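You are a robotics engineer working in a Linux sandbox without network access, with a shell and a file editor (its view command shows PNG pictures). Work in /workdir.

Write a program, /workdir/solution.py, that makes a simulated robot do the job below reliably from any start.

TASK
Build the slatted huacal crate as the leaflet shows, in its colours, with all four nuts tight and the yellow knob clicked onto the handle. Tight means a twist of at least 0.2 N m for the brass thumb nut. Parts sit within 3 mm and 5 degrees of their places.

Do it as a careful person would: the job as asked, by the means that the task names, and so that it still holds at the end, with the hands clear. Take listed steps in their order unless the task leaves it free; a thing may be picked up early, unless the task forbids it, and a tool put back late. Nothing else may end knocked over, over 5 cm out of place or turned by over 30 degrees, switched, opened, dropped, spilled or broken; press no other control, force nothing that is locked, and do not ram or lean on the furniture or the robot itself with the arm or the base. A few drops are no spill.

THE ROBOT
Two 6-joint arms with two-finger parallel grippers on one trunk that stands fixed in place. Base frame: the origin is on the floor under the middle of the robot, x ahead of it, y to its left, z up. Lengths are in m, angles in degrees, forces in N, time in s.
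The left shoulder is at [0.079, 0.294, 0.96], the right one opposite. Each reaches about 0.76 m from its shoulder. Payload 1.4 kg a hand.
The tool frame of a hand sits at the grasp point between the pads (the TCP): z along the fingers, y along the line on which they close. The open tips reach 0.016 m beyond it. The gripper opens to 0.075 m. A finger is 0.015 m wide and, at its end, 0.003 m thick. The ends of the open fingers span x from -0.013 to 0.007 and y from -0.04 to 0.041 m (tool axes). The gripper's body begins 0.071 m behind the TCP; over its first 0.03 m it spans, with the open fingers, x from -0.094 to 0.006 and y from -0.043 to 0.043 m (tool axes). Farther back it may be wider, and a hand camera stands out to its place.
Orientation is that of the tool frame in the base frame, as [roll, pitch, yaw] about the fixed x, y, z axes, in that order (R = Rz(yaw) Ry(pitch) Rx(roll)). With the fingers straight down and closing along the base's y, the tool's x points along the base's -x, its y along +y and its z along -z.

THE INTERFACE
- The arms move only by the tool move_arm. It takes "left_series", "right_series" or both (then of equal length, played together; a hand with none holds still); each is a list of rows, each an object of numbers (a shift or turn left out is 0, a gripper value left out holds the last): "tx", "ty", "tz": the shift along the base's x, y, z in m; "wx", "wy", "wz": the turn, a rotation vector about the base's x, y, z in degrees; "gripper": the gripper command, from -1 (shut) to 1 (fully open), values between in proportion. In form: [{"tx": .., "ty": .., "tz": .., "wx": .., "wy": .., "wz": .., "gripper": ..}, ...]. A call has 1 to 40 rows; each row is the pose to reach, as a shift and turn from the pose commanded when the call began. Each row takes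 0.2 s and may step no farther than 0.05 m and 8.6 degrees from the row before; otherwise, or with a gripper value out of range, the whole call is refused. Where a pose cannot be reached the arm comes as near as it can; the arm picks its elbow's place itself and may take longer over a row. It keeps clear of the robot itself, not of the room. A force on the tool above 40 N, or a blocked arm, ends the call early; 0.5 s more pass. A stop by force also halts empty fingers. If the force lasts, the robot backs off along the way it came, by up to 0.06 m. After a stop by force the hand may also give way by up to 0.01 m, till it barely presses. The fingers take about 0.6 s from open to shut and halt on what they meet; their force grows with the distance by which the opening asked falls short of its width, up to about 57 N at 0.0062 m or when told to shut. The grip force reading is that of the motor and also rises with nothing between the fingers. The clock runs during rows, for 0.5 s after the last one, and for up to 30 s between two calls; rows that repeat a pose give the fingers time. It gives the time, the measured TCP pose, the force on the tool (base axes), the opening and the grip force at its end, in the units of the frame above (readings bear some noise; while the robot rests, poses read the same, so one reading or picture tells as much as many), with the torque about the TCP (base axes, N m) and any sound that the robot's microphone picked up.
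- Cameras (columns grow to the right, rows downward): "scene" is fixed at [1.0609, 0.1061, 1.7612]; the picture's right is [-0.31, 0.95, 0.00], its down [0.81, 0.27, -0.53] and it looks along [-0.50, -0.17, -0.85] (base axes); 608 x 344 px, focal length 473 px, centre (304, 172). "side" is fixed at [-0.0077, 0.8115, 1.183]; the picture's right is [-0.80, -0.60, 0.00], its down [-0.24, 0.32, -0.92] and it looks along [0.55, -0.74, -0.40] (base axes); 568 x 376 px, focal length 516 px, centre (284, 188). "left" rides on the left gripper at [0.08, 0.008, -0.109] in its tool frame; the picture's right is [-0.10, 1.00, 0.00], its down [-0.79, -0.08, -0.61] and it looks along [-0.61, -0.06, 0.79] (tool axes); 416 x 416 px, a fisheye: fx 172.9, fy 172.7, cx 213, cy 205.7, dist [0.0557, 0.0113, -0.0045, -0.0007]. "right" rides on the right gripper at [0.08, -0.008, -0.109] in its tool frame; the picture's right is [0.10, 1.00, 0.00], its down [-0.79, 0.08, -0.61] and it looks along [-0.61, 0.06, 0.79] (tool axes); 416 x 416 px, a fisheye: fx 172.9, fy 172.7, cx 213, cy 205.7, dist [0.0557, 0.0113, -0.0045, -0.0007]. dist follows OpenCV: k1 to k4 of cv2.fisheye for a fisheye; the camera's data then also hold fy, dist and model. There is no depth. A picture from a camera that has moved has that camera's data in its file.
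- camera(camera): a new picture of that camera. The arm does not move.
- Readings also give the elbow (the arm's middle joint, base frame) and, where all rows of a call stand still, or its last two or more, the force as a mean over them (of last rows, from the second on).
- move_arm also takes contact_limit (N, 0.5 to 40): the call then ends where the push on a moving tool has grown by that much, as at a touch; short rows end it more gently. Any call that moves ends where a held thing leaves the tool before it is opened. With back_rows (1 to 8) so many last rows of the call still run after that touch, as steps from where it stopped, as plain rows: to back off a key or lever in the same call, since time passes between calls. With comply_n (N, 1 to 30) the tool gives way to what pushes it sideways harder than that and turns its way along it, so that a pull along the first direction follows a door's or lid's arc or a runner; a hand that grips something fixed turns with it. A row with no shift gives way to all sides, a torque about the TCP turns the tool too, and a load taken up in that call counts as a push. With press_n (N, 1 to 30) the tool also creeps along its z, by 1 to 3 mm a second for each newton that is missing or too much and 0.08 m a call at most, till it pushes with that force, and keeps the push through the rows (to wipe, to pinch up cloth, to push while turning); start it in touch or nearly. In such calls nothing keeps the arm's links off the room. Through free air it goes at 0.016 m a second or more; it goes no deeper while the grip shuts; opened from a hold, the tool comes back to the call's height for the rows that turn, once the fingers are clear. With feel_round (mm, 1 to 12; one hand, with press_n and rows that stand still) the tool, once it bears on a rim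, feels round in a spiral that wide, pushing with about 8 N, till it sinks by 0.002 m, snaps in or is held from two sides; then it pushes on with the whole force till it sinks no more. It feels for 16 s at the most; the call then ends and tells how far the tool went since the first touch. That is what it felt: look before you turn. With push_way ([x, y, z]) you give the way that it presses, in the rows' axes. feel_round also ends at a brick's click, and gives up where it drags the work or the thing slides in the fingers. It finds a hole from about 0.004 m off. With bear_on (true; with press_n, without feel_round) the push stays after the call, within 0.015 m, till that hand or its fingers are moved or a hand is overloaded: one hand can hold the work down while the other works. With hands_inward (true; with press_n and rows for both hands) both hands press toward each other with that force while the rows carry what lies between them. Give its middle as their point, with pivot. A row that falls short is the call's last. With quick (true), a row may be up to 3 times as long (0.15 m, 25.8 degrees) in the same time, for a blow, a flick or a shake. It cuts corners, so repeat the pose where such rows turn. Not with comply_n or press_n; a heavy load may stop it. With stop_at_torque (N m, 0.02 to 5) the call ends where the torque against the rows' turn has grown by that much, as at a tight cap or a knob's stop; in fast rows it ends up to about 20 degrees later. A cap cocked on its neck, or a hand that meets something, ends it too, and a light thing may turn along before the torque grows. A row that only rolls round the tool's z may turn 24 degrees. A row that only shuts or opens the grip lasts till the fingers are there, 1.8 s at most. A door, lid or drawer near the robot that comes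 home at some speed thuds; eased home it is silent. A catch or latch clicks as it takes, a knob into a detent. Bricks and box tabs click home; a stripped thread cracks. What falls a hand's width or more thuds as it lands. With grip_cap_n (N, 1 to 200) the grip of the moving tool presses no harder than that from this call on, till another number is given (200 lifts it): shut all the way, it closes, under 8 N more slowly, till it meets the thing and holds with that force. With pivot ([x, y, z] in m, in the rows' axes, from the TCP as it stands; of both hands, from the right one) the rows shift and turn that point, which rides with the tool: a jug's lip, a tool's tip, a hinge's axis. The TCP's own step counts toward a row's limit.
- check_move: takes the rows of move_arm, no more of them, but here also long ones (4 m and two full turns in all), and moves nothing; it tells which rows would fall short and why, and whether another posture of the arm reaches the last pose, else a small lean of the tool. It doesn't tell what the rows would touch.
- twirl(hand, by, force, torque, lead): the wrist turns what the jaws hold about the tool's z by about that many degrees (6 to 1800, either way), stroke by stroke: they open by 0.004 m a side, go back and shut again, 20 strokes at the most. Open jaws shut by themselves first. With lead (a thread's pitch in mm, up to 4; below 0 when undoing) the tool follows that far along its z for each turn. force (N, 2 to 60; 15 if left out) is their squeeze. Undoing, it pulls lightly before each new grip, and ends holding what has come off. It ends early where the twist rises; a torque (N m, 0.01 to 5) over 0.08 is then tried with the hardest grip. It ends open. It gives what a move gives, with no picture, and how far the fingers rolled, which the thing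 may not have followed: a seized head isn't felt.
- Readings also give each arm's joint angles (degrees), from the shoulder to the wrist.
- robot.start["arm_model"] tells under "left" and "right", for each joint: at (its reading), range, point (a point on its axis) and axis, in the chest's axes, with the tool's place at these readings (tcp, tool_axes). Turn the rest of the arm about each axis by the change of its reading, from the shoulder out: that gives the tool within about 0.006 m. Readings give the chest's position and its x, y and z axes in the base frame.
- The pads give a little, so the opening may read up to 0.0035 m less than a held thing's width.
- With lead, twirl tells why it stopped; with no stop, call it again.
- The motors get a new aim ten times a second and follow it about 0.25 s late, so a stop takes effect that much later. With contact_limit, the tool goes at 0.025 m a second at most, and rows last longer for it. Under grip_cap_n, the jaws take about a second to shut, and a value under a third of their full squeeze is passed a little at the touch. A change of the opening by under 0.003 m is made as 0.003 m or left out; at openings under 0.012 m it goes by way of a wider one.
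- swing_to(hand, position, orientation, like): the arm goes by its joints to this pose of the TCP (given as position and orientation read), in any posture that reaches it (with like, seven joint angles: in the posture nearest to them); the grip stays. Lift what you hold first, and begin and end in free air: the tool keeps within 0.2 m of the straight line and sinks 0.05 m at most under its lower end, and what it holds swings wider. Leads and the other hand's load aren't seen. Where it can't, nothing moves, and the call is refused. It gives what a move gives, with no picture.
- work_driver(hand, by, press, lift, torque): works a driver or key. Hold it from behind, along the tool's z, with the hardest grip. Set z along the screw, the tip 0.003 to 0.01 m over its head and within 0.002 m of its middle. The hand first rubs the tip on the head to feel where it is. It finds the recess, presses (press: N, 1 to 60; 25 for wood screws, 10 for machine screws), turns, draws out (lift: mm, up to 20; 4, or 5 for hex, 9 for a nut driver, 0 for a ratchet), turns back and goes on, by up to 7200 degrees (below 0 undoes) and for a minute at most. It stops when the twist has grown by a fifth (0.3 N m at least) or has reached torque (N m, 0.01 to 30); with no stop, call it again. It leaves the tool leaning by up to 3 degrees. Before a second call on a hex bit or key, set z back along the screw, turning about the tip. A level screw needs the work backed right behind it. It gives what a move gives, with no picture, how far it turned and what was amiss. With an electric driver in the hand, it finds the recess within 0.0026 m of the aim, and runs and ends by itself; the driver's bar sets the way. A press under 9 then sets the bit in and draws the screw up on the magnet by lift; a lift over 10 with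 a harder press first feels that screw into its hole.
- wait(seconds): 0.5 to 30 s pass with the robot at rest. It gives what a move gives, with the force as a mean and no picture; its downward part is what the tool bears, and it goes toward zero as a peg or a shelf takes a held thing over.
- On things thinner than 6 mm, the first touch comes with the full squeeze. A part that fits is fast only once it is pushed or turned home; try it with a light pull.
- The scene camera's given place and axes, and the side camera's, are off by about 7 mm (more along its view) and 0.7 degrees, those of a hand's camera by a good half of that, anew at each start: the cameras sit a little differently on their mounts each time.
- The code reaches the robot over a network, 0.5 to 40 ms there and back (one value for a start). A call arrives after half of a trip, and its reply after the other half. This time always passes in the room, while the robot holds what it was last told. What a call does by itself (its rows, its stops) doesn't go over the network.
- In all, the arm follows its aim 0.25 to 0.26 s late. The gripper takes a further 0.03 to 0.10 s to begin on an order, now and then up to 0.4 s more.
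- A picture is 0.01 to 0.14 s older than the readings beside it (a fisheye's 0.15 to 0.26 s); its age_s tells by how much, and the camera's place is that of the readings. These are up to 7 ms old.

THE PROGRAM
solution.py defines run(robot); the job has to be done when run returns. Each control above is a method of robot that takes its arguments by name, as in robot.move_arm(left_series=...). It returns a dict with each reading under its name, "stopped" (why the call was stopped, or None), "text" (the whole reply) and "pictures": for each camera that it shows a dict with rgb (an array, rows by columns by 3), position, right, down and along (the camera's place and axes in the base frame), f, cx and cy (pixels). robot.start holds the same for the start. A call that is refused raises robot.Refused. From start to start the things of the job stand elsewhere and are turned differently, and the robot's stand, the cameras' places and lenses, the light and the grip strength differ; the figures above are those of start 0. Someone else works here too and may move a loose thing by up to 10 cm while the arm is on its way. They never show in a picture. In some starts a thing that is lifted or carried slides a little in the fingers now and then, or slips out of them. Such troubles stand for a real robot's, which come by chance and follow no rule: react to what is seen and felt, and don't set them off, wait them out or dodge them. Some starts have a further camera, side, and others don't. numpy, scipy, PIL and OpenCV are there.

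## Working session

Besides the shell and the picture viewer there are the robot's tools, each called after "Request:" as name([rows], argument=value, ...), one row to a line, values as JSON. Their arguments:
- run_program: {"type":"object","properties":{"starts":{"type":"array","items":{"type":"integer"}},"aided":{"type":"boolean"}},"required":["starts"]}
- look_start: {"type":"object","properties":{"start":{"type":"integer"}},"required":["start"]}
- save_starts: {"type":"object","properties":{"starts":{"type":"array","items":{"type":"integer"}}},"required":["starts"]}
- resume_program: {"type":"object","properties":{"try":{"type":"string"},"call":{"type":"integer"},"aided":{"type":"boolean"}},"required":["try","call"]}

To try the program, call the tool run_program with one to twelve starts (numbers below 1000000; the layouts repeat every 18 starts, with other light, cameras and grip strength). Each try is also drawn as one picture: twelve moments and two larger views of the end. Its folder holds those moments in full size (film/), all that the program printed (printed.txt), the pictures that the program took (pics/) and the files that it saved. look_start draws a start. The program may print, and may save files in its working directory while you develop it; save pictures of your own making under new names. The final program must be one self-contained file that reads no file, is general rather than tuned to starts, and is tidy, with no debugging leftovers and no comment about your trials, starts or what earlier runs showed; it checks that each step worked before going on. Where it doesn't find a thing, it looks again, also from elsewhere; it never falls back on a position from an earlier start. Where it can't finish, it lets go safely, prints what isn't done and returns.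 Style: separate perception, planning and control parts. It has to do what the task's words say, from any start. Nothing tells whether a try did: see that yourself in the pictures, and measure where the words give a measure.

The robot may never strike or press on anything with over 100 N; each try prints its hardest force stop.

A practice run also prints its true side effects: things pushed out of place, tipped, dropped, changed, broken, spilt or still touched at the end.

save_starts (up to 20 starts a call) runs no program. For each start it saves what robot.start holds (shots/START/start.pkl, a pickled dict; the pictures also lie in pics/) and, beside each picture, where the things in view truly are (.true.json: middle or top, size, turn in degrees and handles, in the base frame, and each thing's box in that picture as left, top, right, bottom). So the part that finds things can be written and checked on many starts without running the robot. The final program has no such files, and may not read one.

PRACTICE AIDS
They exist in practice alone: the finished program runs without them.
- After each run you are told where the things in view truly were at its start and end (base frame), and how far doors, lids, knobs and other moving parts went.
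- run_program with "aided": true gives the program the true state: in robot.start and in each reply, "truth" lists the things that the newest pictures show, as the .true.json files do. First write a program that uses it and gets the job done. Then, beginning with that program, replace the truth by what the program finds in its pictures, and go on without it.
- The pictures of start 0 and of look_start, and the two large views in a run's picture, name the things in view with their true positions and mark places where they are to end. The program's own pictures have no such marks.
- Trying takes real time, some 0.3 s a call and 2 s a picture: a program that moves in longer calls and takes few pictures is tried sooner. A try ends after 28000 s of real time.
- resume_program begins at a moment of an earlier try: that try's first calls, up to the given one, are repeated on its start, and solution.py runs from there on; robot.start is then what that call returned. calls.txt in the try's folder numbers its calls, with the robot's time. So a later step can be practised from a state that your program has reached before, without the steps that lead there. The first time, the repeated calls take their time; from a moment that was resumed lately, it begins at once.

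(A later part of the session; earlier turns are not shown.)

View /workdir/tmp/a.png

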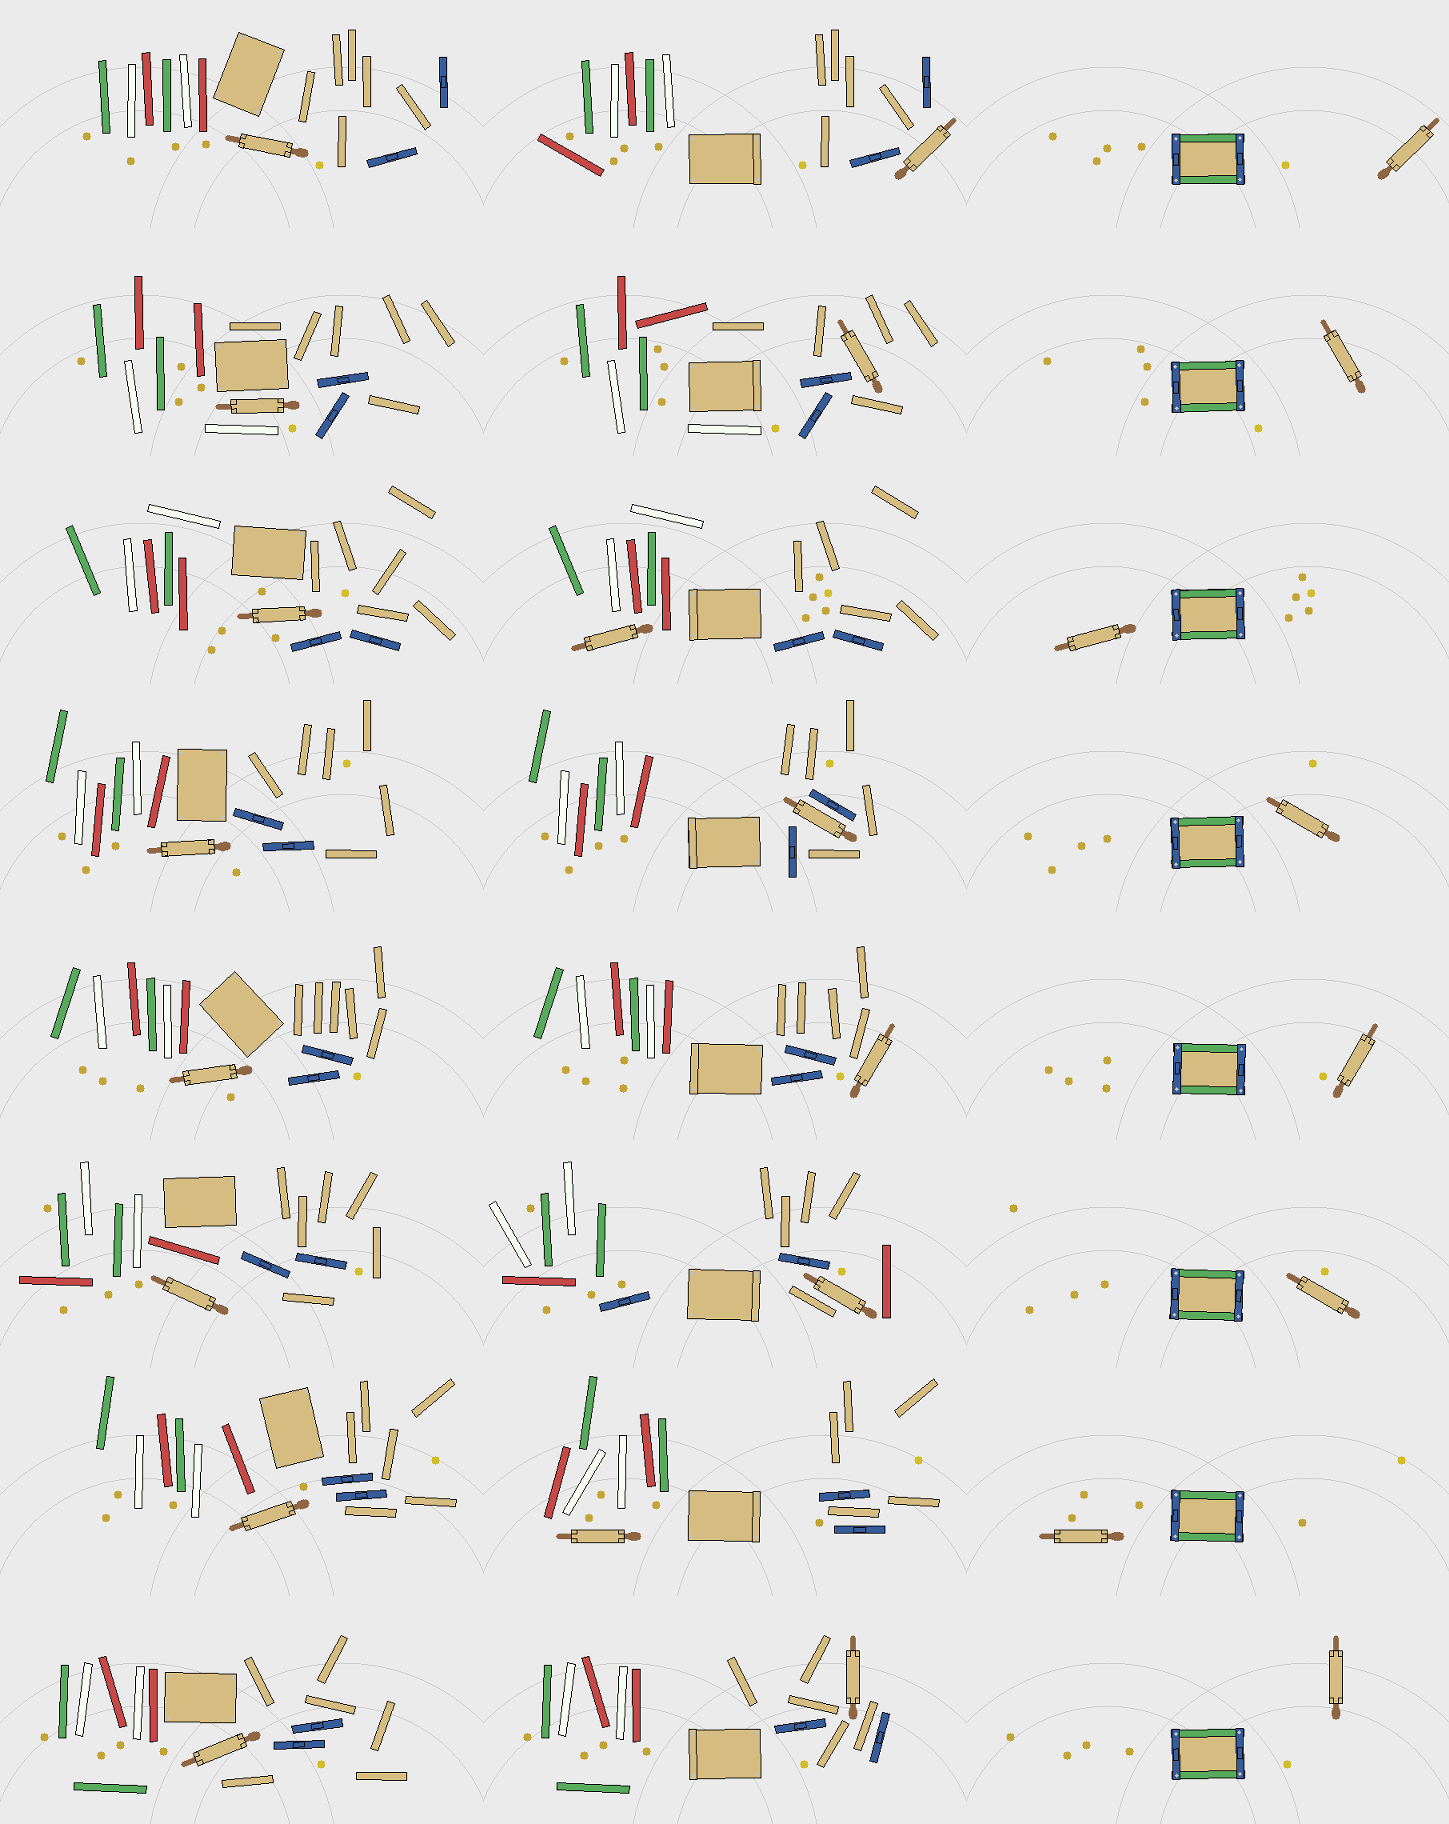

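```bash
cd /workdir; ls; wc -l src/*.py; cat mk.sh; cat exp/base.py; ls exp tmp runs
```

```text
__pycache__
exp
mk.sh
pics
runs
shots
solution.py
src
start0
tmp
tools_view.py
   99 src/a_geometry.py
   97 src/b_kinematics.py
  149 src/c_parts.py
  340 src/d_vision.py
  164 src/e_detect.py
  254 src/f_world.py
  370 src/g_plan.py
  110 src/h_control.py
  185 src/i_skills.py
  135 src/j_job.py
 1903 total
#!/bin/bash
# usage: mk.sh files... -> solution.py
cd /workdir; cat "$@" > solution.py; python3 -m py_compile solution.py

import pickle, time, os
np.set_printoptions(precision=4, suppress=True, linewidth=170)
class Rec:
    """development recorder"""
    def __init__(self, robot):
        self._r=robot; self.start=robot.start; self.Refused=robot.Refused; self.n=0
        self.f=open('log.pkl','wb'); self._put('start',{},robot.start)
    def _put(self,name,kw,r):
        r=dict(r); r['pictures']={c:dict({k:v for k,v in p.items() if k!='rgb'},png=cv2.imencode('.png',p['rgb'])[1]) for c,p in r.get('pictures',{}).items()}
        pickle.dump((self.n,name,kw,r),self.f); self.f.flush()
    def __getattr__(self,name):
        fn=getattr(self._r,name)
        def call(**kw):
            r=fn(**kw); self.n+=1; self._put(name,kw,r); return r
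        return call

_logf=open('dev.txt','w')
def log(*a): print(*a,file=_logf); _logf.flush()
exp:
base.py
crude.py
e1.py
e2.py
e3.py
e4.py
e5.py
simple.py

runs:
002_start4
003_start0
004_start1
004_start10
004_start3
004_start5
005_start10
005_start19
005_start3
006_start0
006_start1
006_start8
007_start19
008_start0
008_start1
008_start11
008_start14
008_start15
008_start4
008_start6
008_start9

tmp:
a.png
b.png
ba0.pkl
ba0.py
ba1.pkl
ba1.py
c.png
dev.py
e1poses.pkl
err.py
f1.py
f2.py
fake.py
h1.py
k.py
k2.py
k3.py
lay.py
layouts.png
mock.py
mont.py
rect.py
scene0.png
scene1.png
scenes.pkl
side0.png
side1.png
t1.py
t2.py
t3.py
t4.py
t5.py
t6.py
t7.py
tab.py
z2.py
zoom.py
```

```bash
cd /workdir; cat src/a_geometry.py src/b_kinematics.py src/c_parts.py
```

```text
import functools
import itertools
import math

import cv2
import numpy as np
from scipy.linalg import block_diag
from scipy.optimize import least_squares
from scipy.spatial.transform import Rotation

# --------------------------------------------------------------------------------------
# Geometry
# --------------------------------------------------------------------------------------

UP = np.array([0.0, 0.0, 1.0])


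def unit(v):
    v = np.asarray(v, float)
    return v / (np.linalg.norm(v, axis=-1, keepdims=True) + 1e-12)


def rot(vector):
    """Rotation matrix of a rotation vector (radians)."""
    return cv2.Rodrigues(np.asarray(vector, float).reshape(3, 1))[0]


def rotvec(matrix):
    R = matrix[:3, :3]
    axis = np.array([R[2, 1] - R[1, 2], R[0, 2] - R[2, 0], R[1, 0] - R[0, 1]]) / 2
    sine, cosine = math.sqrt(axis @ axis), (R.trace() - 1) / 2
    return axis * math.atan2(sine, cosine) / (sine + 1e-15) if cosine > -0.9 else Rotation.from_matrix(R).as_rotvec()


def rot_x(a):
    return rot([a, 0.0, 0.0])


def rot_y(a):
    return rot([0.0, a, 0.0])


def rot_z(a):
    return rot([0.0, 0.0, a])


def pose(position=(0.0, 0.0, 0.0), rotation=None):
    T = np.eye(4)
    T[:3, 3] = position
    if rotation is not None:
        T[:3, :3] = rotation
    return T


def inv(T):
    return pose(-T[:3, :3].T @ T[:3, 3], T[:3, :3].T)


def apply(T, points):
    return np.asarray(points, float) @ T[:3, :3].T + T[:3, 3]


def shifted(T, shift):
    return pose(T[:3, 3] + shift, T[:3, :3])


def difference(A, B):
    """Shift and rotation vector, in the parent's axes, that take pose A to pose B."""
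    return np.r_[B[:3, 3] - A[:3, 3], rotvec(B[:3, :3] @ A[:3, :3].T)]


def displaced(T, step):
    return pose(T[:3, 3] + step[:3], rot(step[3:]) @ T[:3, :3])


def line(A, B, distance, angle):
    """Evenly spaced poses after A up to B, no step longer than the distance or the angle."""
    step = difference(A, B)
    n = max(1, math.ceil(max(np.linalg.norm(step[:3]) / distance, np.linalg.norm(step[3:]) / angle)))
    return np.array([displaced(A, step * k / n) for k in range(1, n + 1)])


def yaw_of(T):
    return math.atan2(T[1, 0], T[0, 0])


def wrap(angle, period=2 * math.pi):
    return (angle + period / 2) % period - period / 2


def hand_rotation(heading, lean=0.0, bank=0.0):
    """Fingers down, camera behind; they lean forward along the heading and bank to its left."""
    return rot_z(heading) @ rot_x(bank) @ rot_y(-lean) @ np.diag([-1.0, 1.0, -1.0])



def hand_pose(position, heading, lean=0.0):
    """The same with a position, and the angles in degrees."""
    return pose(position, hand_rotation(math.radians(heading), math.radians(lean)))

# --------------------------------------------------------------------------------------
# Kinematics
# --------------------------------------------------------------------------------------

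class Chain:
    """Closed-form kinematics of one arm. Angles: swing, shoulder, elbow, wrist, side, roll."""

    OFFSET, UPPER, FORE_X, FORE_Z, WRIST, TOOL_X, TOOL_Z = 0.02, 0.264, 0.245, 0.06, 0.074, 0.044, 0.1663
    LOW = np.radians([-140.0, -88.0, 28.0, -88.0, -88.0, -118.0])
    HIGH = np.radians([140.0, 118.0, 175.0, 88.0, 88.0, 118.0])

    def __init__(self, base, mirror):
        self.base = np.asarray(base, float)
        self.mirror = mirror

    def frames(self, q):
        """Points on the six axes, the axes, and the tool's pose."""
        R = rot_z(q[0])
        points, axes = [self.base], [UP]
        p = self.base + R[:, 0] * self.OFFSET
        for angle, link in ((q[1], (0, 0, self.UPPER)), (q[2] - math.pi / 2, (self.FORE_X, 0, self.FORE_Z)),
                            (q[3] - math.pi / 2, (0, 0, -self.WRIST))):
            points.append(p)
            axes.append(R[:, 1])
            R = R @ rot_y(angle)
            p = p + R @ link
        points += [p, p]
        axes.append(-R[:, 0])
        R = R @ rot_x(-q[4])
        axes.append(-R[:, 2])
        R = R @ rot_z(-q[5]) @ np.diag([-1.0, 1.0, -1.0])
        return np.array(points), np.array(axes), pose(p + R @ (self.TOOL_X, 0, self.TOOL_Z), R)

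    def forward(self, q):
        return self.frames(q)[2]

    def inverse(self, T):
        """Joint angles for poses (..., 4, 4), elbow up; NaN where the arm is too short."""
        x, z = T[..., :3, 0], T[..., :3, 2]
        w = T[..., :3, 3] - self.TOOL_X * x - self.TOOL_Z * z - self.base
        swing = np.arctan2(w[..., 1], w[..., 0])
        c, s = np.cos(swing), np.sin(swing)
        z_out, z_side, z_up = z[..., 0] * c + z[..., 1] * s, z[..., 1] * c - z[..., 0] * s, z[..., 2]
        pitch = np.arctan2(-z_out, -z_up)
        side = -np.arcsin(np.clip(z_side, -1, 1))
        hinge = np.stack([np.cos(pitch) * c, np.cos(pitch) * s, -np.sin(pitch)], -1)
        roll = np.arctan2((hinge * T[..., :3, 1]).sum(-1), -(hinge * x).sum(-1))
        out = np.hypot(w[..., 0], w[..., 1]) - self.OFFSET + self.WRIST * np.sin(pitch)
        up = w[..., 2] + self.WRIST * np.cos(pitch)
        fore = math.hypot(self.FORE_X, self.FORE_Z)
        with np.errstate(invalid='ignore'):
            bend = np.arccos((out ** 2 + up ** 2 - self.UPPER ** 2 - fore ** 2) / (2 * self.UPPER * fore))
        shoulder = np.arctan2(out, up) - np.arctan2(fore * np.sin(bend), self.UPPER + fore * np.cos(bend))
        elbow = bend + math.atan2(self.FORE_Z, self.FORE_X)
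        return np.stack([swing, shoulder, elbow, wrap(pitch + math.pi - shoulder - elbow), side, roll], -1)

    def margin(self, q):
        """Least distance (radians) of a joint from its end; negative where out of reach."""
        return np.nan_to_num(np.minimum(q - self.LOW, self.HIGH - q).min(-1), nan=-1.0)


class ArmModel:
    """Where the tool truly is for given joint readings: the chain and its calibration."""

    def __init__(self, side):
        self.sign = 1 if side == 'left' else -1
        self.chain = Chain((0.06, 0.3 * self.sign, 0.96), -self.sign)
        self.set_errors(np.zeros(12))

    def set_errors(self, errors):
        """A shift and a turn of the arm's base, then the joints' offsets."""
        self.errors = errors
        self.base = displaced(pose(self.chain.base), errors[:6]) @ pose(-self.chain.base)
        self.drift = np.eye(4)

    def tool(self, q):
        return self.drift @ self.base @ self.chain.forward(q + self.errors[6:])

    def joints(self, T):
        return self.chain.inverse(inv(self.drift @ self.base) @ T) - self.errors[6:]

    def margin(self, T):
        return self.chain.margin(self.joints(T))

    def swing(self, A, B, pace):
        """Poses after A up to B with all joints turning evenly."""
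        a, b = self.joints(A), self.joints(B)
        step = difference(A, B)
        n = max(1, math.ceil(max(np.linalg.norm(step[:3]), 0.27 * np.linalg.norm(step[3:]), 0.2 * np.abs(b - a).max()) / pace))
        return np.array([self.tool(a + (b - a) * k / n) for k in range(1, n + 1)])

    def bearing(self, point):
        return math.atan2(point[1] - self.chain.base[1], point[0] - self.chain.base[0])

    def distance(self, point):
        return math.hypot(point[1] - self.chain.base[1], point[0] - self.chain.base[0])

# --------------------------------------------------------------------------------------
# The parts of the kit
# --------------------------------------------------------------------------------------

COLOUR = {'table': (105, 138, 130), 'wood': (213, 188, 129), 'red': (198, 73, 71), 'white': (246, 254, 242),
          'green': (88, 170, 92), 'blue': (55, 92, 154), 'steel': (120, 125, 115), 'thread': (190, 195, 195),
          'brass': (195, 165, 55), 'yellow': (210, 190, 45), 'rod': (144, 103, 69)}

TABLE_Z = 0.74
SLAT_W, SLAT_H = 0.022, 0.014
POST_X, POST_Y, POST_R, POST_TOP, THREAD = 0.095, 0.062, 0.004, 0.126, 0.013
HOLE_R, SLAT_END = 0.0047, 0.013
DECK_TOP, DECK_H, DECK_RIM, PLANK_GAP = 0.015, 0.008, 0.011, 0.002
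LUG_W, LUG_T, LUG_TOP, EYE_Z, EYE_R = 0.034, 0.014, 0.066, 0.05, 0.0068
NUT_R, NUT_H, NUT_BORE = 0.013, 0.013, 0.004
KNOB_R, KNOB_H, KNOB_CAP_R, KNOB_CAP_H = 0.0118, 0.0145, 0.009, 0.003
ROD_R, ROD_L, HEAD_R, HEAD_L, ROD_Z = 0.006, 0.232, 0.012, 0.016, 0.0173
REST_L, REST_W, REST_H, REST_BLOCK, REST_TOP = 0.156, 0.04, 0.004, 0.016, 0.018

KIT = {'floor': 1, 'short': 6, 'red': 2, 'white': 2, 'green': 2, 'blue': 2, 'nut': 4, 'rod': 1, 'knob': 1, 'rest': 1}
LAYERS = ('short', 'red', 'short', 'white', 'short', 'green', 'blue')
ROUND = ('nut', 'knob')
EDGE, HOLE, GROOVE = 0, 1, 2


class Shape:
    """Solids that hide things, and the points on their edges that a camera can follow."""

    def __init__(self):
        self.boxes, self.cylinders, self.holes, self._edges = [], [], [], []

    def line(self, a, b, faces, kind=EDGE, spacing=0.005):
        a, b = np.asarray(a, float), np.asarray(b, float)
        n = max(1, round(float(np.linalg.norm(b - a)) / spacing))
        for t in (np.arange(n) + 0.5) / n:
            self._edges.append([*(a + t * (b - a)), *unit(b - a), *faces[0], *faces[1], kind])

    def circle(self, centre, axis, radius, kind, count):
        axis = np.asarray(axis, float)
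        u = np.roll(np.abs(axis), 1)
        v = np.cross(axis, u)
        for a in (np.arange(count) + 0.5) * 2 * math.pi / count:
            out = u * math.cos(a) + v * math.sin(a)
            self._edges.append([*(centre + radius * out), *np.cross(out, axis), *axis,
                                *(axis if kind == HOLE else out), kind])

    def box(self, centre, size, colour, edges=True):
        centre, half, e = np.asarray(centre, float), np.asarray(size) / 2, np.eye(3)
        self.boxes.append((centre, half, COLOUR[colour]))
        for i, j, k in ((0, 1, 2), (1, 2, 0), (2, 0, 1)) if edges else ():
            for sj, sk in ((1, 1), (1, -1), (-1, 1), (-1, -1)):
                middle = centre + sj * half[j] * e[j] + sk * half[k] * e[k]
                self.line(middle - half[i] * e[i], middle + half[i] * e[i], (sj * e[j], sk * e[k]))

    def cylinder(self, centre, axis, radius, length, colour, rims=(1, -1), spacing=0.005):
        centre, axis = np.asarray(centre, float), np.asarray(axis, float)
        self.cylinders.append((centre, axis, radius, length / 2, COLOUR[colour], max(2, round(length / spacing))))
        for end in rims:
            self.circle(centre + end * axis * length / 2, end * axis, radius, EDGE, 12 if radius < 0.007 else 24)

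    def hole(self, centre, axis, radius):
        self.holes.append((np.asarray(centre, float), np.asarray(axis, float), radius))
        self.circle(np.asarray(centre, float), axis, radius, HOLE, 16)

    def done(self):
        self.edges = np.array(self._edges)
        self.radius = np.linalg.norm(self.edges[:, :3], axis=1).max()
        return self

    def joined(self, other, T):
        """This shape and another one that is set square to it."""
        s, R = Shape(), np.rint(T[:3, :3])
        s.boxes = self.boxes + [(apply(T, c), np.abs(R) @ half, paint) for c, half, paint in other.boxes]
        s.cylinders = self.cylinders + [(apply(T, c), R @ axis, *more) for c, axis, *more in other.cylinders]
        s.holes = self.holes + [(apply(T, c), R @ axis, radius) for c, axis, radius in other.holes]
        s._edges = self._edges + [[*apply(T, e[:3]), *(e[3:12].reshape(3, 3) @ R.T).ravel(), e[12]] for e in other.edges]
        return s.done()


def slat_shape(half_span, colour, lug=False):
    s = Shape()
    s.box((0, 0, SLAT_H / 2), (2 * (half_span + SLAT_END), SLAT_W, SLAT_H), colour)
    for end in (1, -1):
        s.hole((end * half_span, 0, SLAT_H), UP, HOLE_R)
    if lug:
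        s.box((0, 0, (SLAT_H + LUG_TOP) / 2), (LUG_W, LUG_T, LUG_TOP - SLAT_H), colour)
        for face in (1, -1):
            s.hole((0, face * LUG_T / 2, EYE_Z), (0, face, 0), EYE_R)
    return s.done()


def floor_shape():
    s = Shape()
    length, width = 2 * (POST_X + DECK_RIM), 2 * (POST_Y + DECK_RIM)
    s.box((0, 0, DECK_TOP - DECK_H / 2), (length, width, DECK_H), 'wood')
    for k in (-1.5, -0.5, 0.5, 1.5):
        y = k * (width + PLANK_GAP) / 5
        s.line((-length / 2, y, DECK_TOP), (length / 2, y, DECK_TOP), (UP, UP), GROOVE, 0.008)
    shaft = POST_TOP - THREAD - DECK_TOP
    for x in (POST_X, -POST_X):
        for y in (POST_Y, -POST_Y):
            s.cylinder((x, y, DECK_TOP + shaft / 2), UP, POST_R, shaft, 'steel', ())
            s.cylinder((x, y, POST_TOP - THREAD / 2), UP, POST_R, THREAD, 'thread', (), 0.003)
    return s.done()


def nut_shape():
    s = Shape()
    s.cylinder((0, 0, NUT_H / 2), UP, NUT_R, NUT_H, 'brass')
    s.hole((0, 0, NUT_H), UP, NUT_BORE)
    return s.done()


def knob_shape():
    s = Shape()
    s.cylinder((0, 0, KNOB_H / 2), UP, KNOB_R, KNOB_H, 'yellow')
    s.cylinder((0, 0, KNOB_H + KNOB_CAP_H / 2), UP, KNOB_CAP_R, KNOB_CAP_H, 'yellow', ())
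    return s.done()


def rod_shape():
    """Along x, the tip ahead."""
    s = Shape()
    s.cylinder((HEAD_L / 2, 0, ROD_Z), (1, 0, 0), ROD_R, ROD_L - HEAD_L, 'rod', (1,))
    s.cylinder(((HEAD_L - ROD_L) / 2, 0, ROD_Z), (1, 0, 0), HEAD_R, HEAD_L, 'rod', spacing=0.003)
    return s.done()


def rest_shape():
    s = Shape()
    s.box((0, 0, REST_H / 2), (REST_L, REST_W, REST_H), 'wood')
    cheek = REST_W / 2 - ROD_R - 0.001
    for x in (1, -1):
        for y in (1, -1):
            s.box((x * (REST_L - REST_BLOCK) / 2, y * (REST_W - cheek) / 2, (REST_H + REST_TOP) / 2),
                  (REST_BLOCK, cheek, REST_TOP - REST_H), 'wood')
    return s.done()


def kit_shapes():
    shapes = {colour: slat_shape(POST_X, colour) for colour in ('red', 'white', 'green')}
    shapes.update(short=slat_shape(POST_Y, 'wood'), blue=slat_shape(POST_Y, 'blue', True), floor=floor_shape(),
                  nut=nut_shape(), knob=knob_shape(), rod=rod_shape(), rest=rest_shape())
    return shapes


SHAPES = kit_shapes()
```

```bash
cd /workdir; cat src/d_vision.py
```

```text
# --------------------------------------------------------------------------------------
# Perception: cameras and fitting shapes to pictures
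# --------------------------------------------------------------------------------------

LUMA = np.array([0.299, 0.587, 0.114], np.float32)


class View:
    """One picture, its lens, and the camera's pose as given and as found."""

    def __init__(self, picture):
        self.rgb = np.asarray(picture['rgb'], np.float32)
        self.focal = np.array([picture['f'], picture.get('fy', picture['f'])])
        self.centre = np.array([picture['cx'], picture['cy']]) - 0.5
        self.dist = np.asarray(picture['dist']) if picture.get('model') == 'fisheye' else None
        u, _, vt = np.linalg.svd(np.column_stack([picture['right'], picture['down'], picture['along']]))
        self.given = pose(picture['position'], u @ vt)
        self.pose = self.given.copy()
        h, w = self.rgb.shape[:2]
        self.usable = np.zeros((h, w), np.uint8)
        self.usable[3:-3, 3:-3] = 1
        if self.dist is not None:
            v, u = np.mgrid[:h, :w]
            self.usable[np.hypot(u - self.centre[0], v - self.centre[1]) > 0.485 * w] = 0
        self._balance()

    def _balance(self):
        """Take out brightness and colour cast: the table top gets its nominal colour."""
        x, y = np.mgrid[0.25:0.8:0.01, -0.65:0.65:0.01].reshape(2, -1)
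        uv = self.pixels(np.column_stack([x, y, np.full(len(x), TABLE_Z)]))
        colours = self.sample(uv)[self.sees(uv)]
        r, g, b = colours.T
        colours = colours[(g > 1.1 * r) & (b > 0.78 * g) & (b < 1.08 * g) & (g > 45)]
        gain = COLOUR['table'] / np.median(colours, 0) if len(colours) > 30 else np.ones(3)
        self.ceiling = float(252 * gain.min())
        self.rgb = np.minimum(self.rgb * gain.astype(np.float32), self.ceiling)

    def _bend(self, theta):
        return theta * np.polyval(np.r_[self.dist[::-1], 1.0], theta * theta)

    def project(self, p):
        """Pixels of points given in the camera's frame."""
        if self.dist is None:
            return self.centre + self.focal * p[..., :2] / np.maximum(p[..., 2:], 1e-3)
        r = np.hypot(p[..., :1], p[..., 1:2]) + 1e-12
        return self.centre + self.focal * p[..., :2] * (self._bend(np.minimum(np.arctan2(r, p[..., 2:]), 1.5)) / r)

    def pixels(self, points):
        return self.project(apply(inv(self.pose), points))

    def slopes(self, p):
        """Pixels, and how they move with the points (camera's frame)."""
        uv = self.project(p)
        return uv, np.stack([(self.project(p + 1e-5 * e) - uv) / 1e-5 for e in np.eye(3)], -1)

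    def rays(self, uv):
        """Directions in the base frame."""
        xy = (np.asarray(uv, float) - self.centre) / self.focal
        if self.dist is None:
            d = unit(np.concatenate([xy, np.ones_like(xy[..., :1])], -1))
        else:
            r = np.linalg.norm(xy, axis=-1, keepdims=True) + 1e-12
            grid = np.linspace(0, 1.5, 600)
            theta = np.interp(r, self._bend(grid), grid)
            d = np.concatenate([xy / r * np.sin(theta), np.cos(theta)], -1)
        return d @ self.pose[:3, :3].T

    def on_plane(self, uv, z):
        d = self.rays(uv)
        return self.pose[:3, 3] + d * ((z - self.pose[2, 3]) / np.minimum(d[..., 2:], -1e-3))

    def sees(self, uv):
        h, w = self.usable.shape
        ij = np.rint(uv).astype(int)
        return self.usable[np.clip(ij[..., 1], 0, h - 1), np.clip(ij[..., 0], 0, w - 1)] > 0

    def sample(self, uv, image=None):
        image = self.rgb if image is None else image
        if not uv.size:
            return np.zeros(uv.shape[:-1] + image.shape[2:], np.float32)
        grid = np.asarray(uv, np.float32).reshape(uv.shape[0], -1, 2)
        values = cv2.remap(image, grid, None, cv2.INTER_LINEAR, borderMode=cv2.BORDER_REPLICATE)
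        return values.reshape(uv.shape[:-1] + image.shape[2:])


class Body:
    """A part and where it is believed to be. Its freedoms are given in its own axes."""

    def __init__(self, kind, T, shape=None):
        self.kind, self.shape, self.pose = kind, shape or SHAPES[kind], T
        self.doubt = np.zeros(6)

    def may_slide(self, distance, angle):
        self.doubt = np.array([distance, distance, 0.0, 0.0, 0.0, 0.0 if self.kind in ROUND else angle])
        return self

    @property
    def position(self):
        return self.pose[:3, 3]


def cast(origin, rays, bodies):
    """What each ray meets first: distance, a number for the face, the colour expected, the body."""
    n = len(rays)
    depth = (TABLE_Z - origin[2]) / np.minimum(rays[:, 2], -1e-3)
    face, owner = np.zeros(n, int), np.full(n, -1)
    colour = np.tile(np.array(COLOUR['table'], float), (n, 1))
    number = 0
    for index, body in enumerate(bodies):
        R, towards = body.pose[:3, :3], body.position - origin
        near = np.flatnonzero(towards @ towards - np.maximum(rays @ towards, 0) ** 2 < (body.shape.radius + 0.003) ** 2)
        if not len(near):
            continue
        o, d = -towards @ R, rays[near] @ R
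        d[d == 0] = 1e-9

        def enter(hit, t, normal, side, paint):
            hit = hit & (t > 0) & (t < depth[near])
            i = near[hit]
            depth[i], face[i], owner[i] = t[hit], number + side[hit], index
            colour[i] = np.outer(0.55 + 0.45 * np.maximum(normal[hit] @ R[2], 0), paint)

        for centre, half, paint in body.shape.boxes:
            middle, spread = (centre - o) / d, half / np.abs(d)
            side = (middle - spread).argmax(1)
            t = (middle - spread).max(1)
            number += 4
            enter(t < (middle + spread).min(1), t, -np.eye(3)[side] * np.sign(d), side, paint)
        for centre, axis, radius, half, paint, _ in body.shape.cylinders:
            oa, da = (o - centre) @ axis, d @ axis
            op, dp = o - centre - oa * axis, d - np.outer(da, axis)
            a, b = 1 - da * da + 1e-12, dp @ op
            square = b * b - a * (op @ op - radius ** 2)
            root = np.sqrt(np.maximum(square, 0))
            wall, cap = (-b - root) / a, -oa / da - half / np.abs(da)
            t, side = np.maximum(wall, cap), (cap > wall).astype(int)
            normal = np.where(side[:, None], -np.outer(np.sign(da), axis), (op + t[:, None] * dp) / radius)
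            number += 4
            enter((square > 0) & (t < np.minimum((root - b) / a, -oa / da + half / np.abs(da))), t, normal, side, paint)
        for centre, axis, radius in body.shape.holes:
            offset = o + depth[near, None] * d - centre
            i = near[(owner[near] == index) & (np.abs(offset @ axis) < 1e-4) & ((offset ** 2).sum(1) < radius ** 2)]
            number += 1
            face[i] = -number
            colour[i] *= 0.25
    return depth, face, colour, owner


def edge_points(body, eye):
    """Points (body's frame), tangents and kinds of the edges that face a camera at eye."""
    eye = apply(inv(body.pose), eye)
    e = body.shape.edges
    sight = unit(eye - e[:, :3])
    facing = np.maximum((sight * e[:, 6:9]).sum(1), (sight * e[:, 9:12]).sum(1))
    e = e[facing > np.where(e[:, 12] == EDGE, 0.05, 0.25)]
    points, tangents, kinds = [e[:, :3]], [e[:, 3:6]], [e[:, 12]]
    for centre, axis, radius, half, _, count in body.shape.cylinders:
        out = eye - centre - ((eye - centre) @ axis) * axis
        c = radius / np.linalg.norm(out)
        if c < 0.8:
            along = centre + np.outer((2 * np.arange(count) + 1 - count) * half / count, axis)
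            for side in (1, -1):
                points.append(along + radius * (c * unit(out) + side * math.sqrt(1 - c * c) * np.cross(axis, unit(out))))
                tangents.append(np.tile(axis, (count, 1)))
                kinds.append(np.full(count, EDGE))
    return np.vstack(points), np.vstack(tangents), np.concatenate(kinds).astype(int)


class Edges:
    """The edge points of some bodies that one view should show, and where it does show them."""

    def __init__(self, view, bodies, others=()):
        self.view, self.bodies = view, bodies
        eye = view.pose[:3, 3]
        parts = [edge_points(b, eye) for b in bodies]
        self.owner = np.concatenate([np.full(len(p[0]), i) for i, p in enumerate(parts)])
        self.local, self.tangent, self.kind = (np.concatenate([p[k] for p in parts]) for k in range(3))
        self._keep(view.sees(view.pixels(self.points())))
        uv, normal = self._in_picture()
        probes = uv[:, None] + np.array([0, -0.7, 0.7, -2.8, 2.8])[:, None] * normal[:, None]
        depth, face, colour, _ = cast(eye, view.rays(probes).reshape(-1, 3), list(bodies) + list(others))
        depth, face, colour = depth.reshape(-1, 5), face.reshape(-1, 5), colour.reshape(-1, 5, 3)
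        self.before, self.after = np.minimum(colour[:, 1], view.ceiling), np.minimum(colour[:, 2], view.ceiling)
        crowded = (face[:, 1] != face[:, 3]) | (face[:, 2] != face[:, 4])
        self.weight = np.where(self.kind == HOLE, 1.5, np.where(crowded, 0.35, 1.0))
        distance = np.linalg.norm(self.points() - eye, axis=1)
        contrast = np.linalg.norm(self.after - self.before, axis=1)
        self._keep((depth[:, 0] > distance - 0.0015) & (depth[:, 1:3].min(1) > distance - 0.008)
                   & ((contrast > 25) | (self.kind == GROOVE)) & view.sees(probes[:, 3]) & view.sees(probes[:, 4]))

    def _keep(self, chosen):
        for name in ('owner', 'local', 'tangent', 'kind', 'before', 'after', 'weight'):
            if hasattr(self, name):
                setattr(self, name, getattr(self, name)[chosen])

    def _turned(self, vectors):
        return np.einsum('nij,nj->ni', np.array([b.pose[:3, :3] for b in self.bodies])[self.owner], vectors)

    def points(self):
        return self._turned(self.local) + np.array([b.position for b in self.bodies])[self.owner]

    def _in_picture(self):
        points = self.points()
        uv = self.view.pixels(points)
        along = unit(self.view.pixels(points + 1e-4 * self._turned(self.tangent)) - uv)
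        return uv, along[:, ::-1] * (-1, 1)

    def search(self, reach):
        """Look up to reach pixels to each side of every point for the expected change of colour."""
        uv, self.normal = self._in_picture()
        self.target, self.found = uv, np.zeros(len(uv), bool)
        if not len(uv):
            return
        offsets = np.arange(-math.ceil(reach) - 2.5, math.ceil(reach) + 2.6, 0.5)
        line = uv[:, None] + offsets[:, None] * self.normal[:, None]
        aside = 0.7 * (self.normal[:, ::-1] * (1, -1))[:, None]
        profile = sum(self.view.sample(line + k * aside) for k in (-1, 0, 1)) / 3
        change = self.after - self.before
        size = np.linalg.norm(change, axis=1, keepdims=True) + 1e-6
        step = profile[:, 5:-3] - profile[:, 3:-5] + 0.5 * (profile[:, 6:-2] - profile[:, 2:-6])
        response = (step * (change / size)[:, None]).sum(2) / (1.2 * size)
        luma = profile @ LUMA
        valley = (np.minimum(luma[:, :-8] + luma[:, 1:-7], luma[:, 8:] + luma[:, 7:-1]) / 2
                  - (luma[:, 3:-5] + 2 * luma[:, 4:-4] + luma[:, 5:-3]) / 4)
        groove = self.kind == GROOVE
        response[groove] = valley[groove] / 60
        offsets = offsets[5:-5]
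        middle = response[:, 1:-1]
        peak = (middle >= response[:, :-2]) & (middle > response[:, 2:]) & self.view.sees(line[:, 5:-5])
        score = np.where(peak & (middle > 0.2), np.minimum(middle, 1.0) * np.exp(-0.7 * (offsets / reach) ** 2), 0)
        best, rows = score.argmax(1), np.arange(len(uv))
        a, b, c = (response[rows, best + k] for k in range(3))
        shift = offsets[best] + 0.25 * (a - c) / np.minimum(a - 2 * b + c, -1e-6)
        self.found = score[rows, best] > 0
        self.target = uv + np.where(self.found, shift, 0)[:, None] * self.normal

    def equations(self):
        """Misfits in pixels, and their slopes by the camera's and the owner's own six freedoms."""
        view, T = self.view, self.view.pose
        p = apply(inv(T), self.points())
        uv, slopes = view.slopes(p)
        g = np.einsum('ni,nij->nj', self.normal, slopes)
        turns = np.array([b.pose[:3, :3] for b in self.bodies])[self.owner]
        h = np.einsum('nj,nji->ni', g @ T[:3, :3].T, turns)
        misfit = ((uv - self.target) * self.normal).sum(1)
        return misfit, np.hstack([-g, np.cross(g, p), h, np.cross(self.local, h)])

    def agreement(self, tolerance=1.0):
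        """For each body: how many of its points fit, and how many should be seen."""
        good = self.found & (np.abs(self.equations()[0]) < tolerance)
        return (np.bincount(self.owner, good, len(self.bodies)), np.bincount(self.owner, None, len(self.bodies)))


def own_step(A, B):
    """The step in A's own axes that takes it to B."""
    return difference(np.eye(4), inv(A) @ B)


def fit_views(views, shown, camera_spread, reaches, others=(), edge_type=Edges):
    """Move the cameras (within their covariance) and the bodies (within their doubts) till the edges meet the pictures."""
    bodies = list(dict.fromkeys(body for group in shown for body in group))
    movers = list(views) + bodies
    priors = [m.pose.copy() for m in movers]
    spread = block_diag(camera_spread, *(np.diag(b.doubt ** 2) for b in bodies))
    free = np.flatnonzero(np.diag(spread) > 0)
    stiffness = np.linalg.inv(spread[np.ix_(free, free)])
    for round_, reach in enumerate(reaches):
        if round_ in (0, len(reaches) - 2):
            edges = [edge_type(view, group, others) for view, group in zip(views, shown)]
        for e in edges:
            e.search(reach)
        for scale in (0.6 * reach, 0.35 * reach, 0.3 * reach):
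            information, pull = np.zeros_like(spread), np.zeros(len(spread))
            for k, e in enumerate(edges):
                misfit, slopes = e.equations()
                weight = e.found * e.weight / (1 + (misfit / scale) ** 2) ** 2 / 0.7 ** 2
                for i, body in enumerate(e.bodies):
                    own = e.owner == i
                    at = (6 * np.array([[k], [movers.index(body)]]) + np.arange(6)).ravel()
                    information[np.ix_(at, at)] += slopes[own].T @ (slopes[own] * weight[own, None])
                    pull[at] += slopes[own].T @ (weight * misfit)[own]
            strayed = np.concatenate([own_step(p, m.pose) for p, m in zip(priors, movers)])[free]
            step = np.zeros(len(spread))
            step[free] = -np.linalg.solve(information[np.ix_(free, free)] + stiffness, pull[free] + stiffness @ strayed)
            for mover, s in zip(movers, step.reshape(-1, 6)):
                mover.pose = mover.pose @ pose(s[:3], rot(s[3:]))
    return edges


def fit(view, bodies, camera_doubt=(0, 0), reaches=(5, 3, 2, 1.5), others=(), edge_type=Edges):
    """The same for one view, whose camera is in doubt by a distance and an angle."""
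    return fit_views([view], [bodies], np.diag(np.repeat(camera_doubt, 3) ** 2.0), reaches, others, edge_type)[0]


# --------------------------------------------------------------------------------------
# Perception: the hand in its own camera
# --------------------------------------------------------------------------------------

# A finger's outline (mm, from its pad): down its back, round the tip, up its inner edge.
FINGER_OUTLINE = np.array([(7.9, 19.0, -44.9), (8.0, 11.0, -26.3), (7.8, 6.3, -14.4), (7.6, 2.8, 6.2), (7.7, 1.7, 11.2),
                           (6.3, 0.8, 14.0), (4.3, 0.3, 15.1), (-5.0, 0.1, 14.8), (-18.0, -0.1, -1.3),
                           (-55.9, 2.4, -44.2)]) / 1000
FINGER_ROOT = np.array([(-90, 2, -62), (8, 3, -66), (9, 23.5, -66), (9, 23.5, -56)]) / 1000


def fingers(points, opening):
    """The points of one finger, on both fingers."""
    return [(points + (0, opening / 2, 0)) * (1, side, 1) for side in (1, -1)]


class FingerEdges(Edges):
    """The dark fingers against whatever lies behind them."""

    def __init__(self, view, bodies, others=()):
        self.view, self.bodies = view, bodies
        edges = bodies[0].shape.edges
        self.local, self.tangent, self.kind = edges[:, :3], edges[:, 3:6], edges[:, 12].astype(int)
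        self.owner, self.weight = np.zeros(len(edges), int), np.ones(len(edges))
        self.before, self.after = np.full((len(edges), 3), 45.0), np.full((len(edges), 3), 95.0)


def camera_mount(view, tool, opening):
    """The camera's true pose on the hand, from where its picture shows the open fingers."""
    shape = Shape()
    for outline, order in zip(fingers(FINGER_OUTLINE, opening), (1, -1)):
        for a, b in zip(outline[::order], outline[::order][1:]):
            shape.line(a, b, (UP, UP), spacing=0.0015)
    hand = Body('fingers', tool, shape.done())
    fit(view, [hand], (0.003, 0.005), (9, 7, 5, 3, 2, 1.5), edge_type=FingerEdges)
    return inv(tool) @ view.pose


def hide_gripper(view, tool, opening):
    """Mark the part of a hand camera's picture that the gripper covers."""
    mask = np.zeros_like(view.usable)
    palm = [(0.008, y, -0.054) for y in np.linspace(-0.045, 0.045, 7)] + [(0.03, 0.07, -0.16), (0.03, -0.07, -0.16)]
    for outline in fingers(np.vstack([FINGER_OUTLINE, FINGER_ROOT]), opening) + [np.array(palm)]:
        cv2.fillPoly(mask, [np.rint(view.pixels(apply(tool, outline))).astype(np.int32)], 1)
    view.usable[cv2.dilate(mask, np.ones((5, 5))) > 0] = 0
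```

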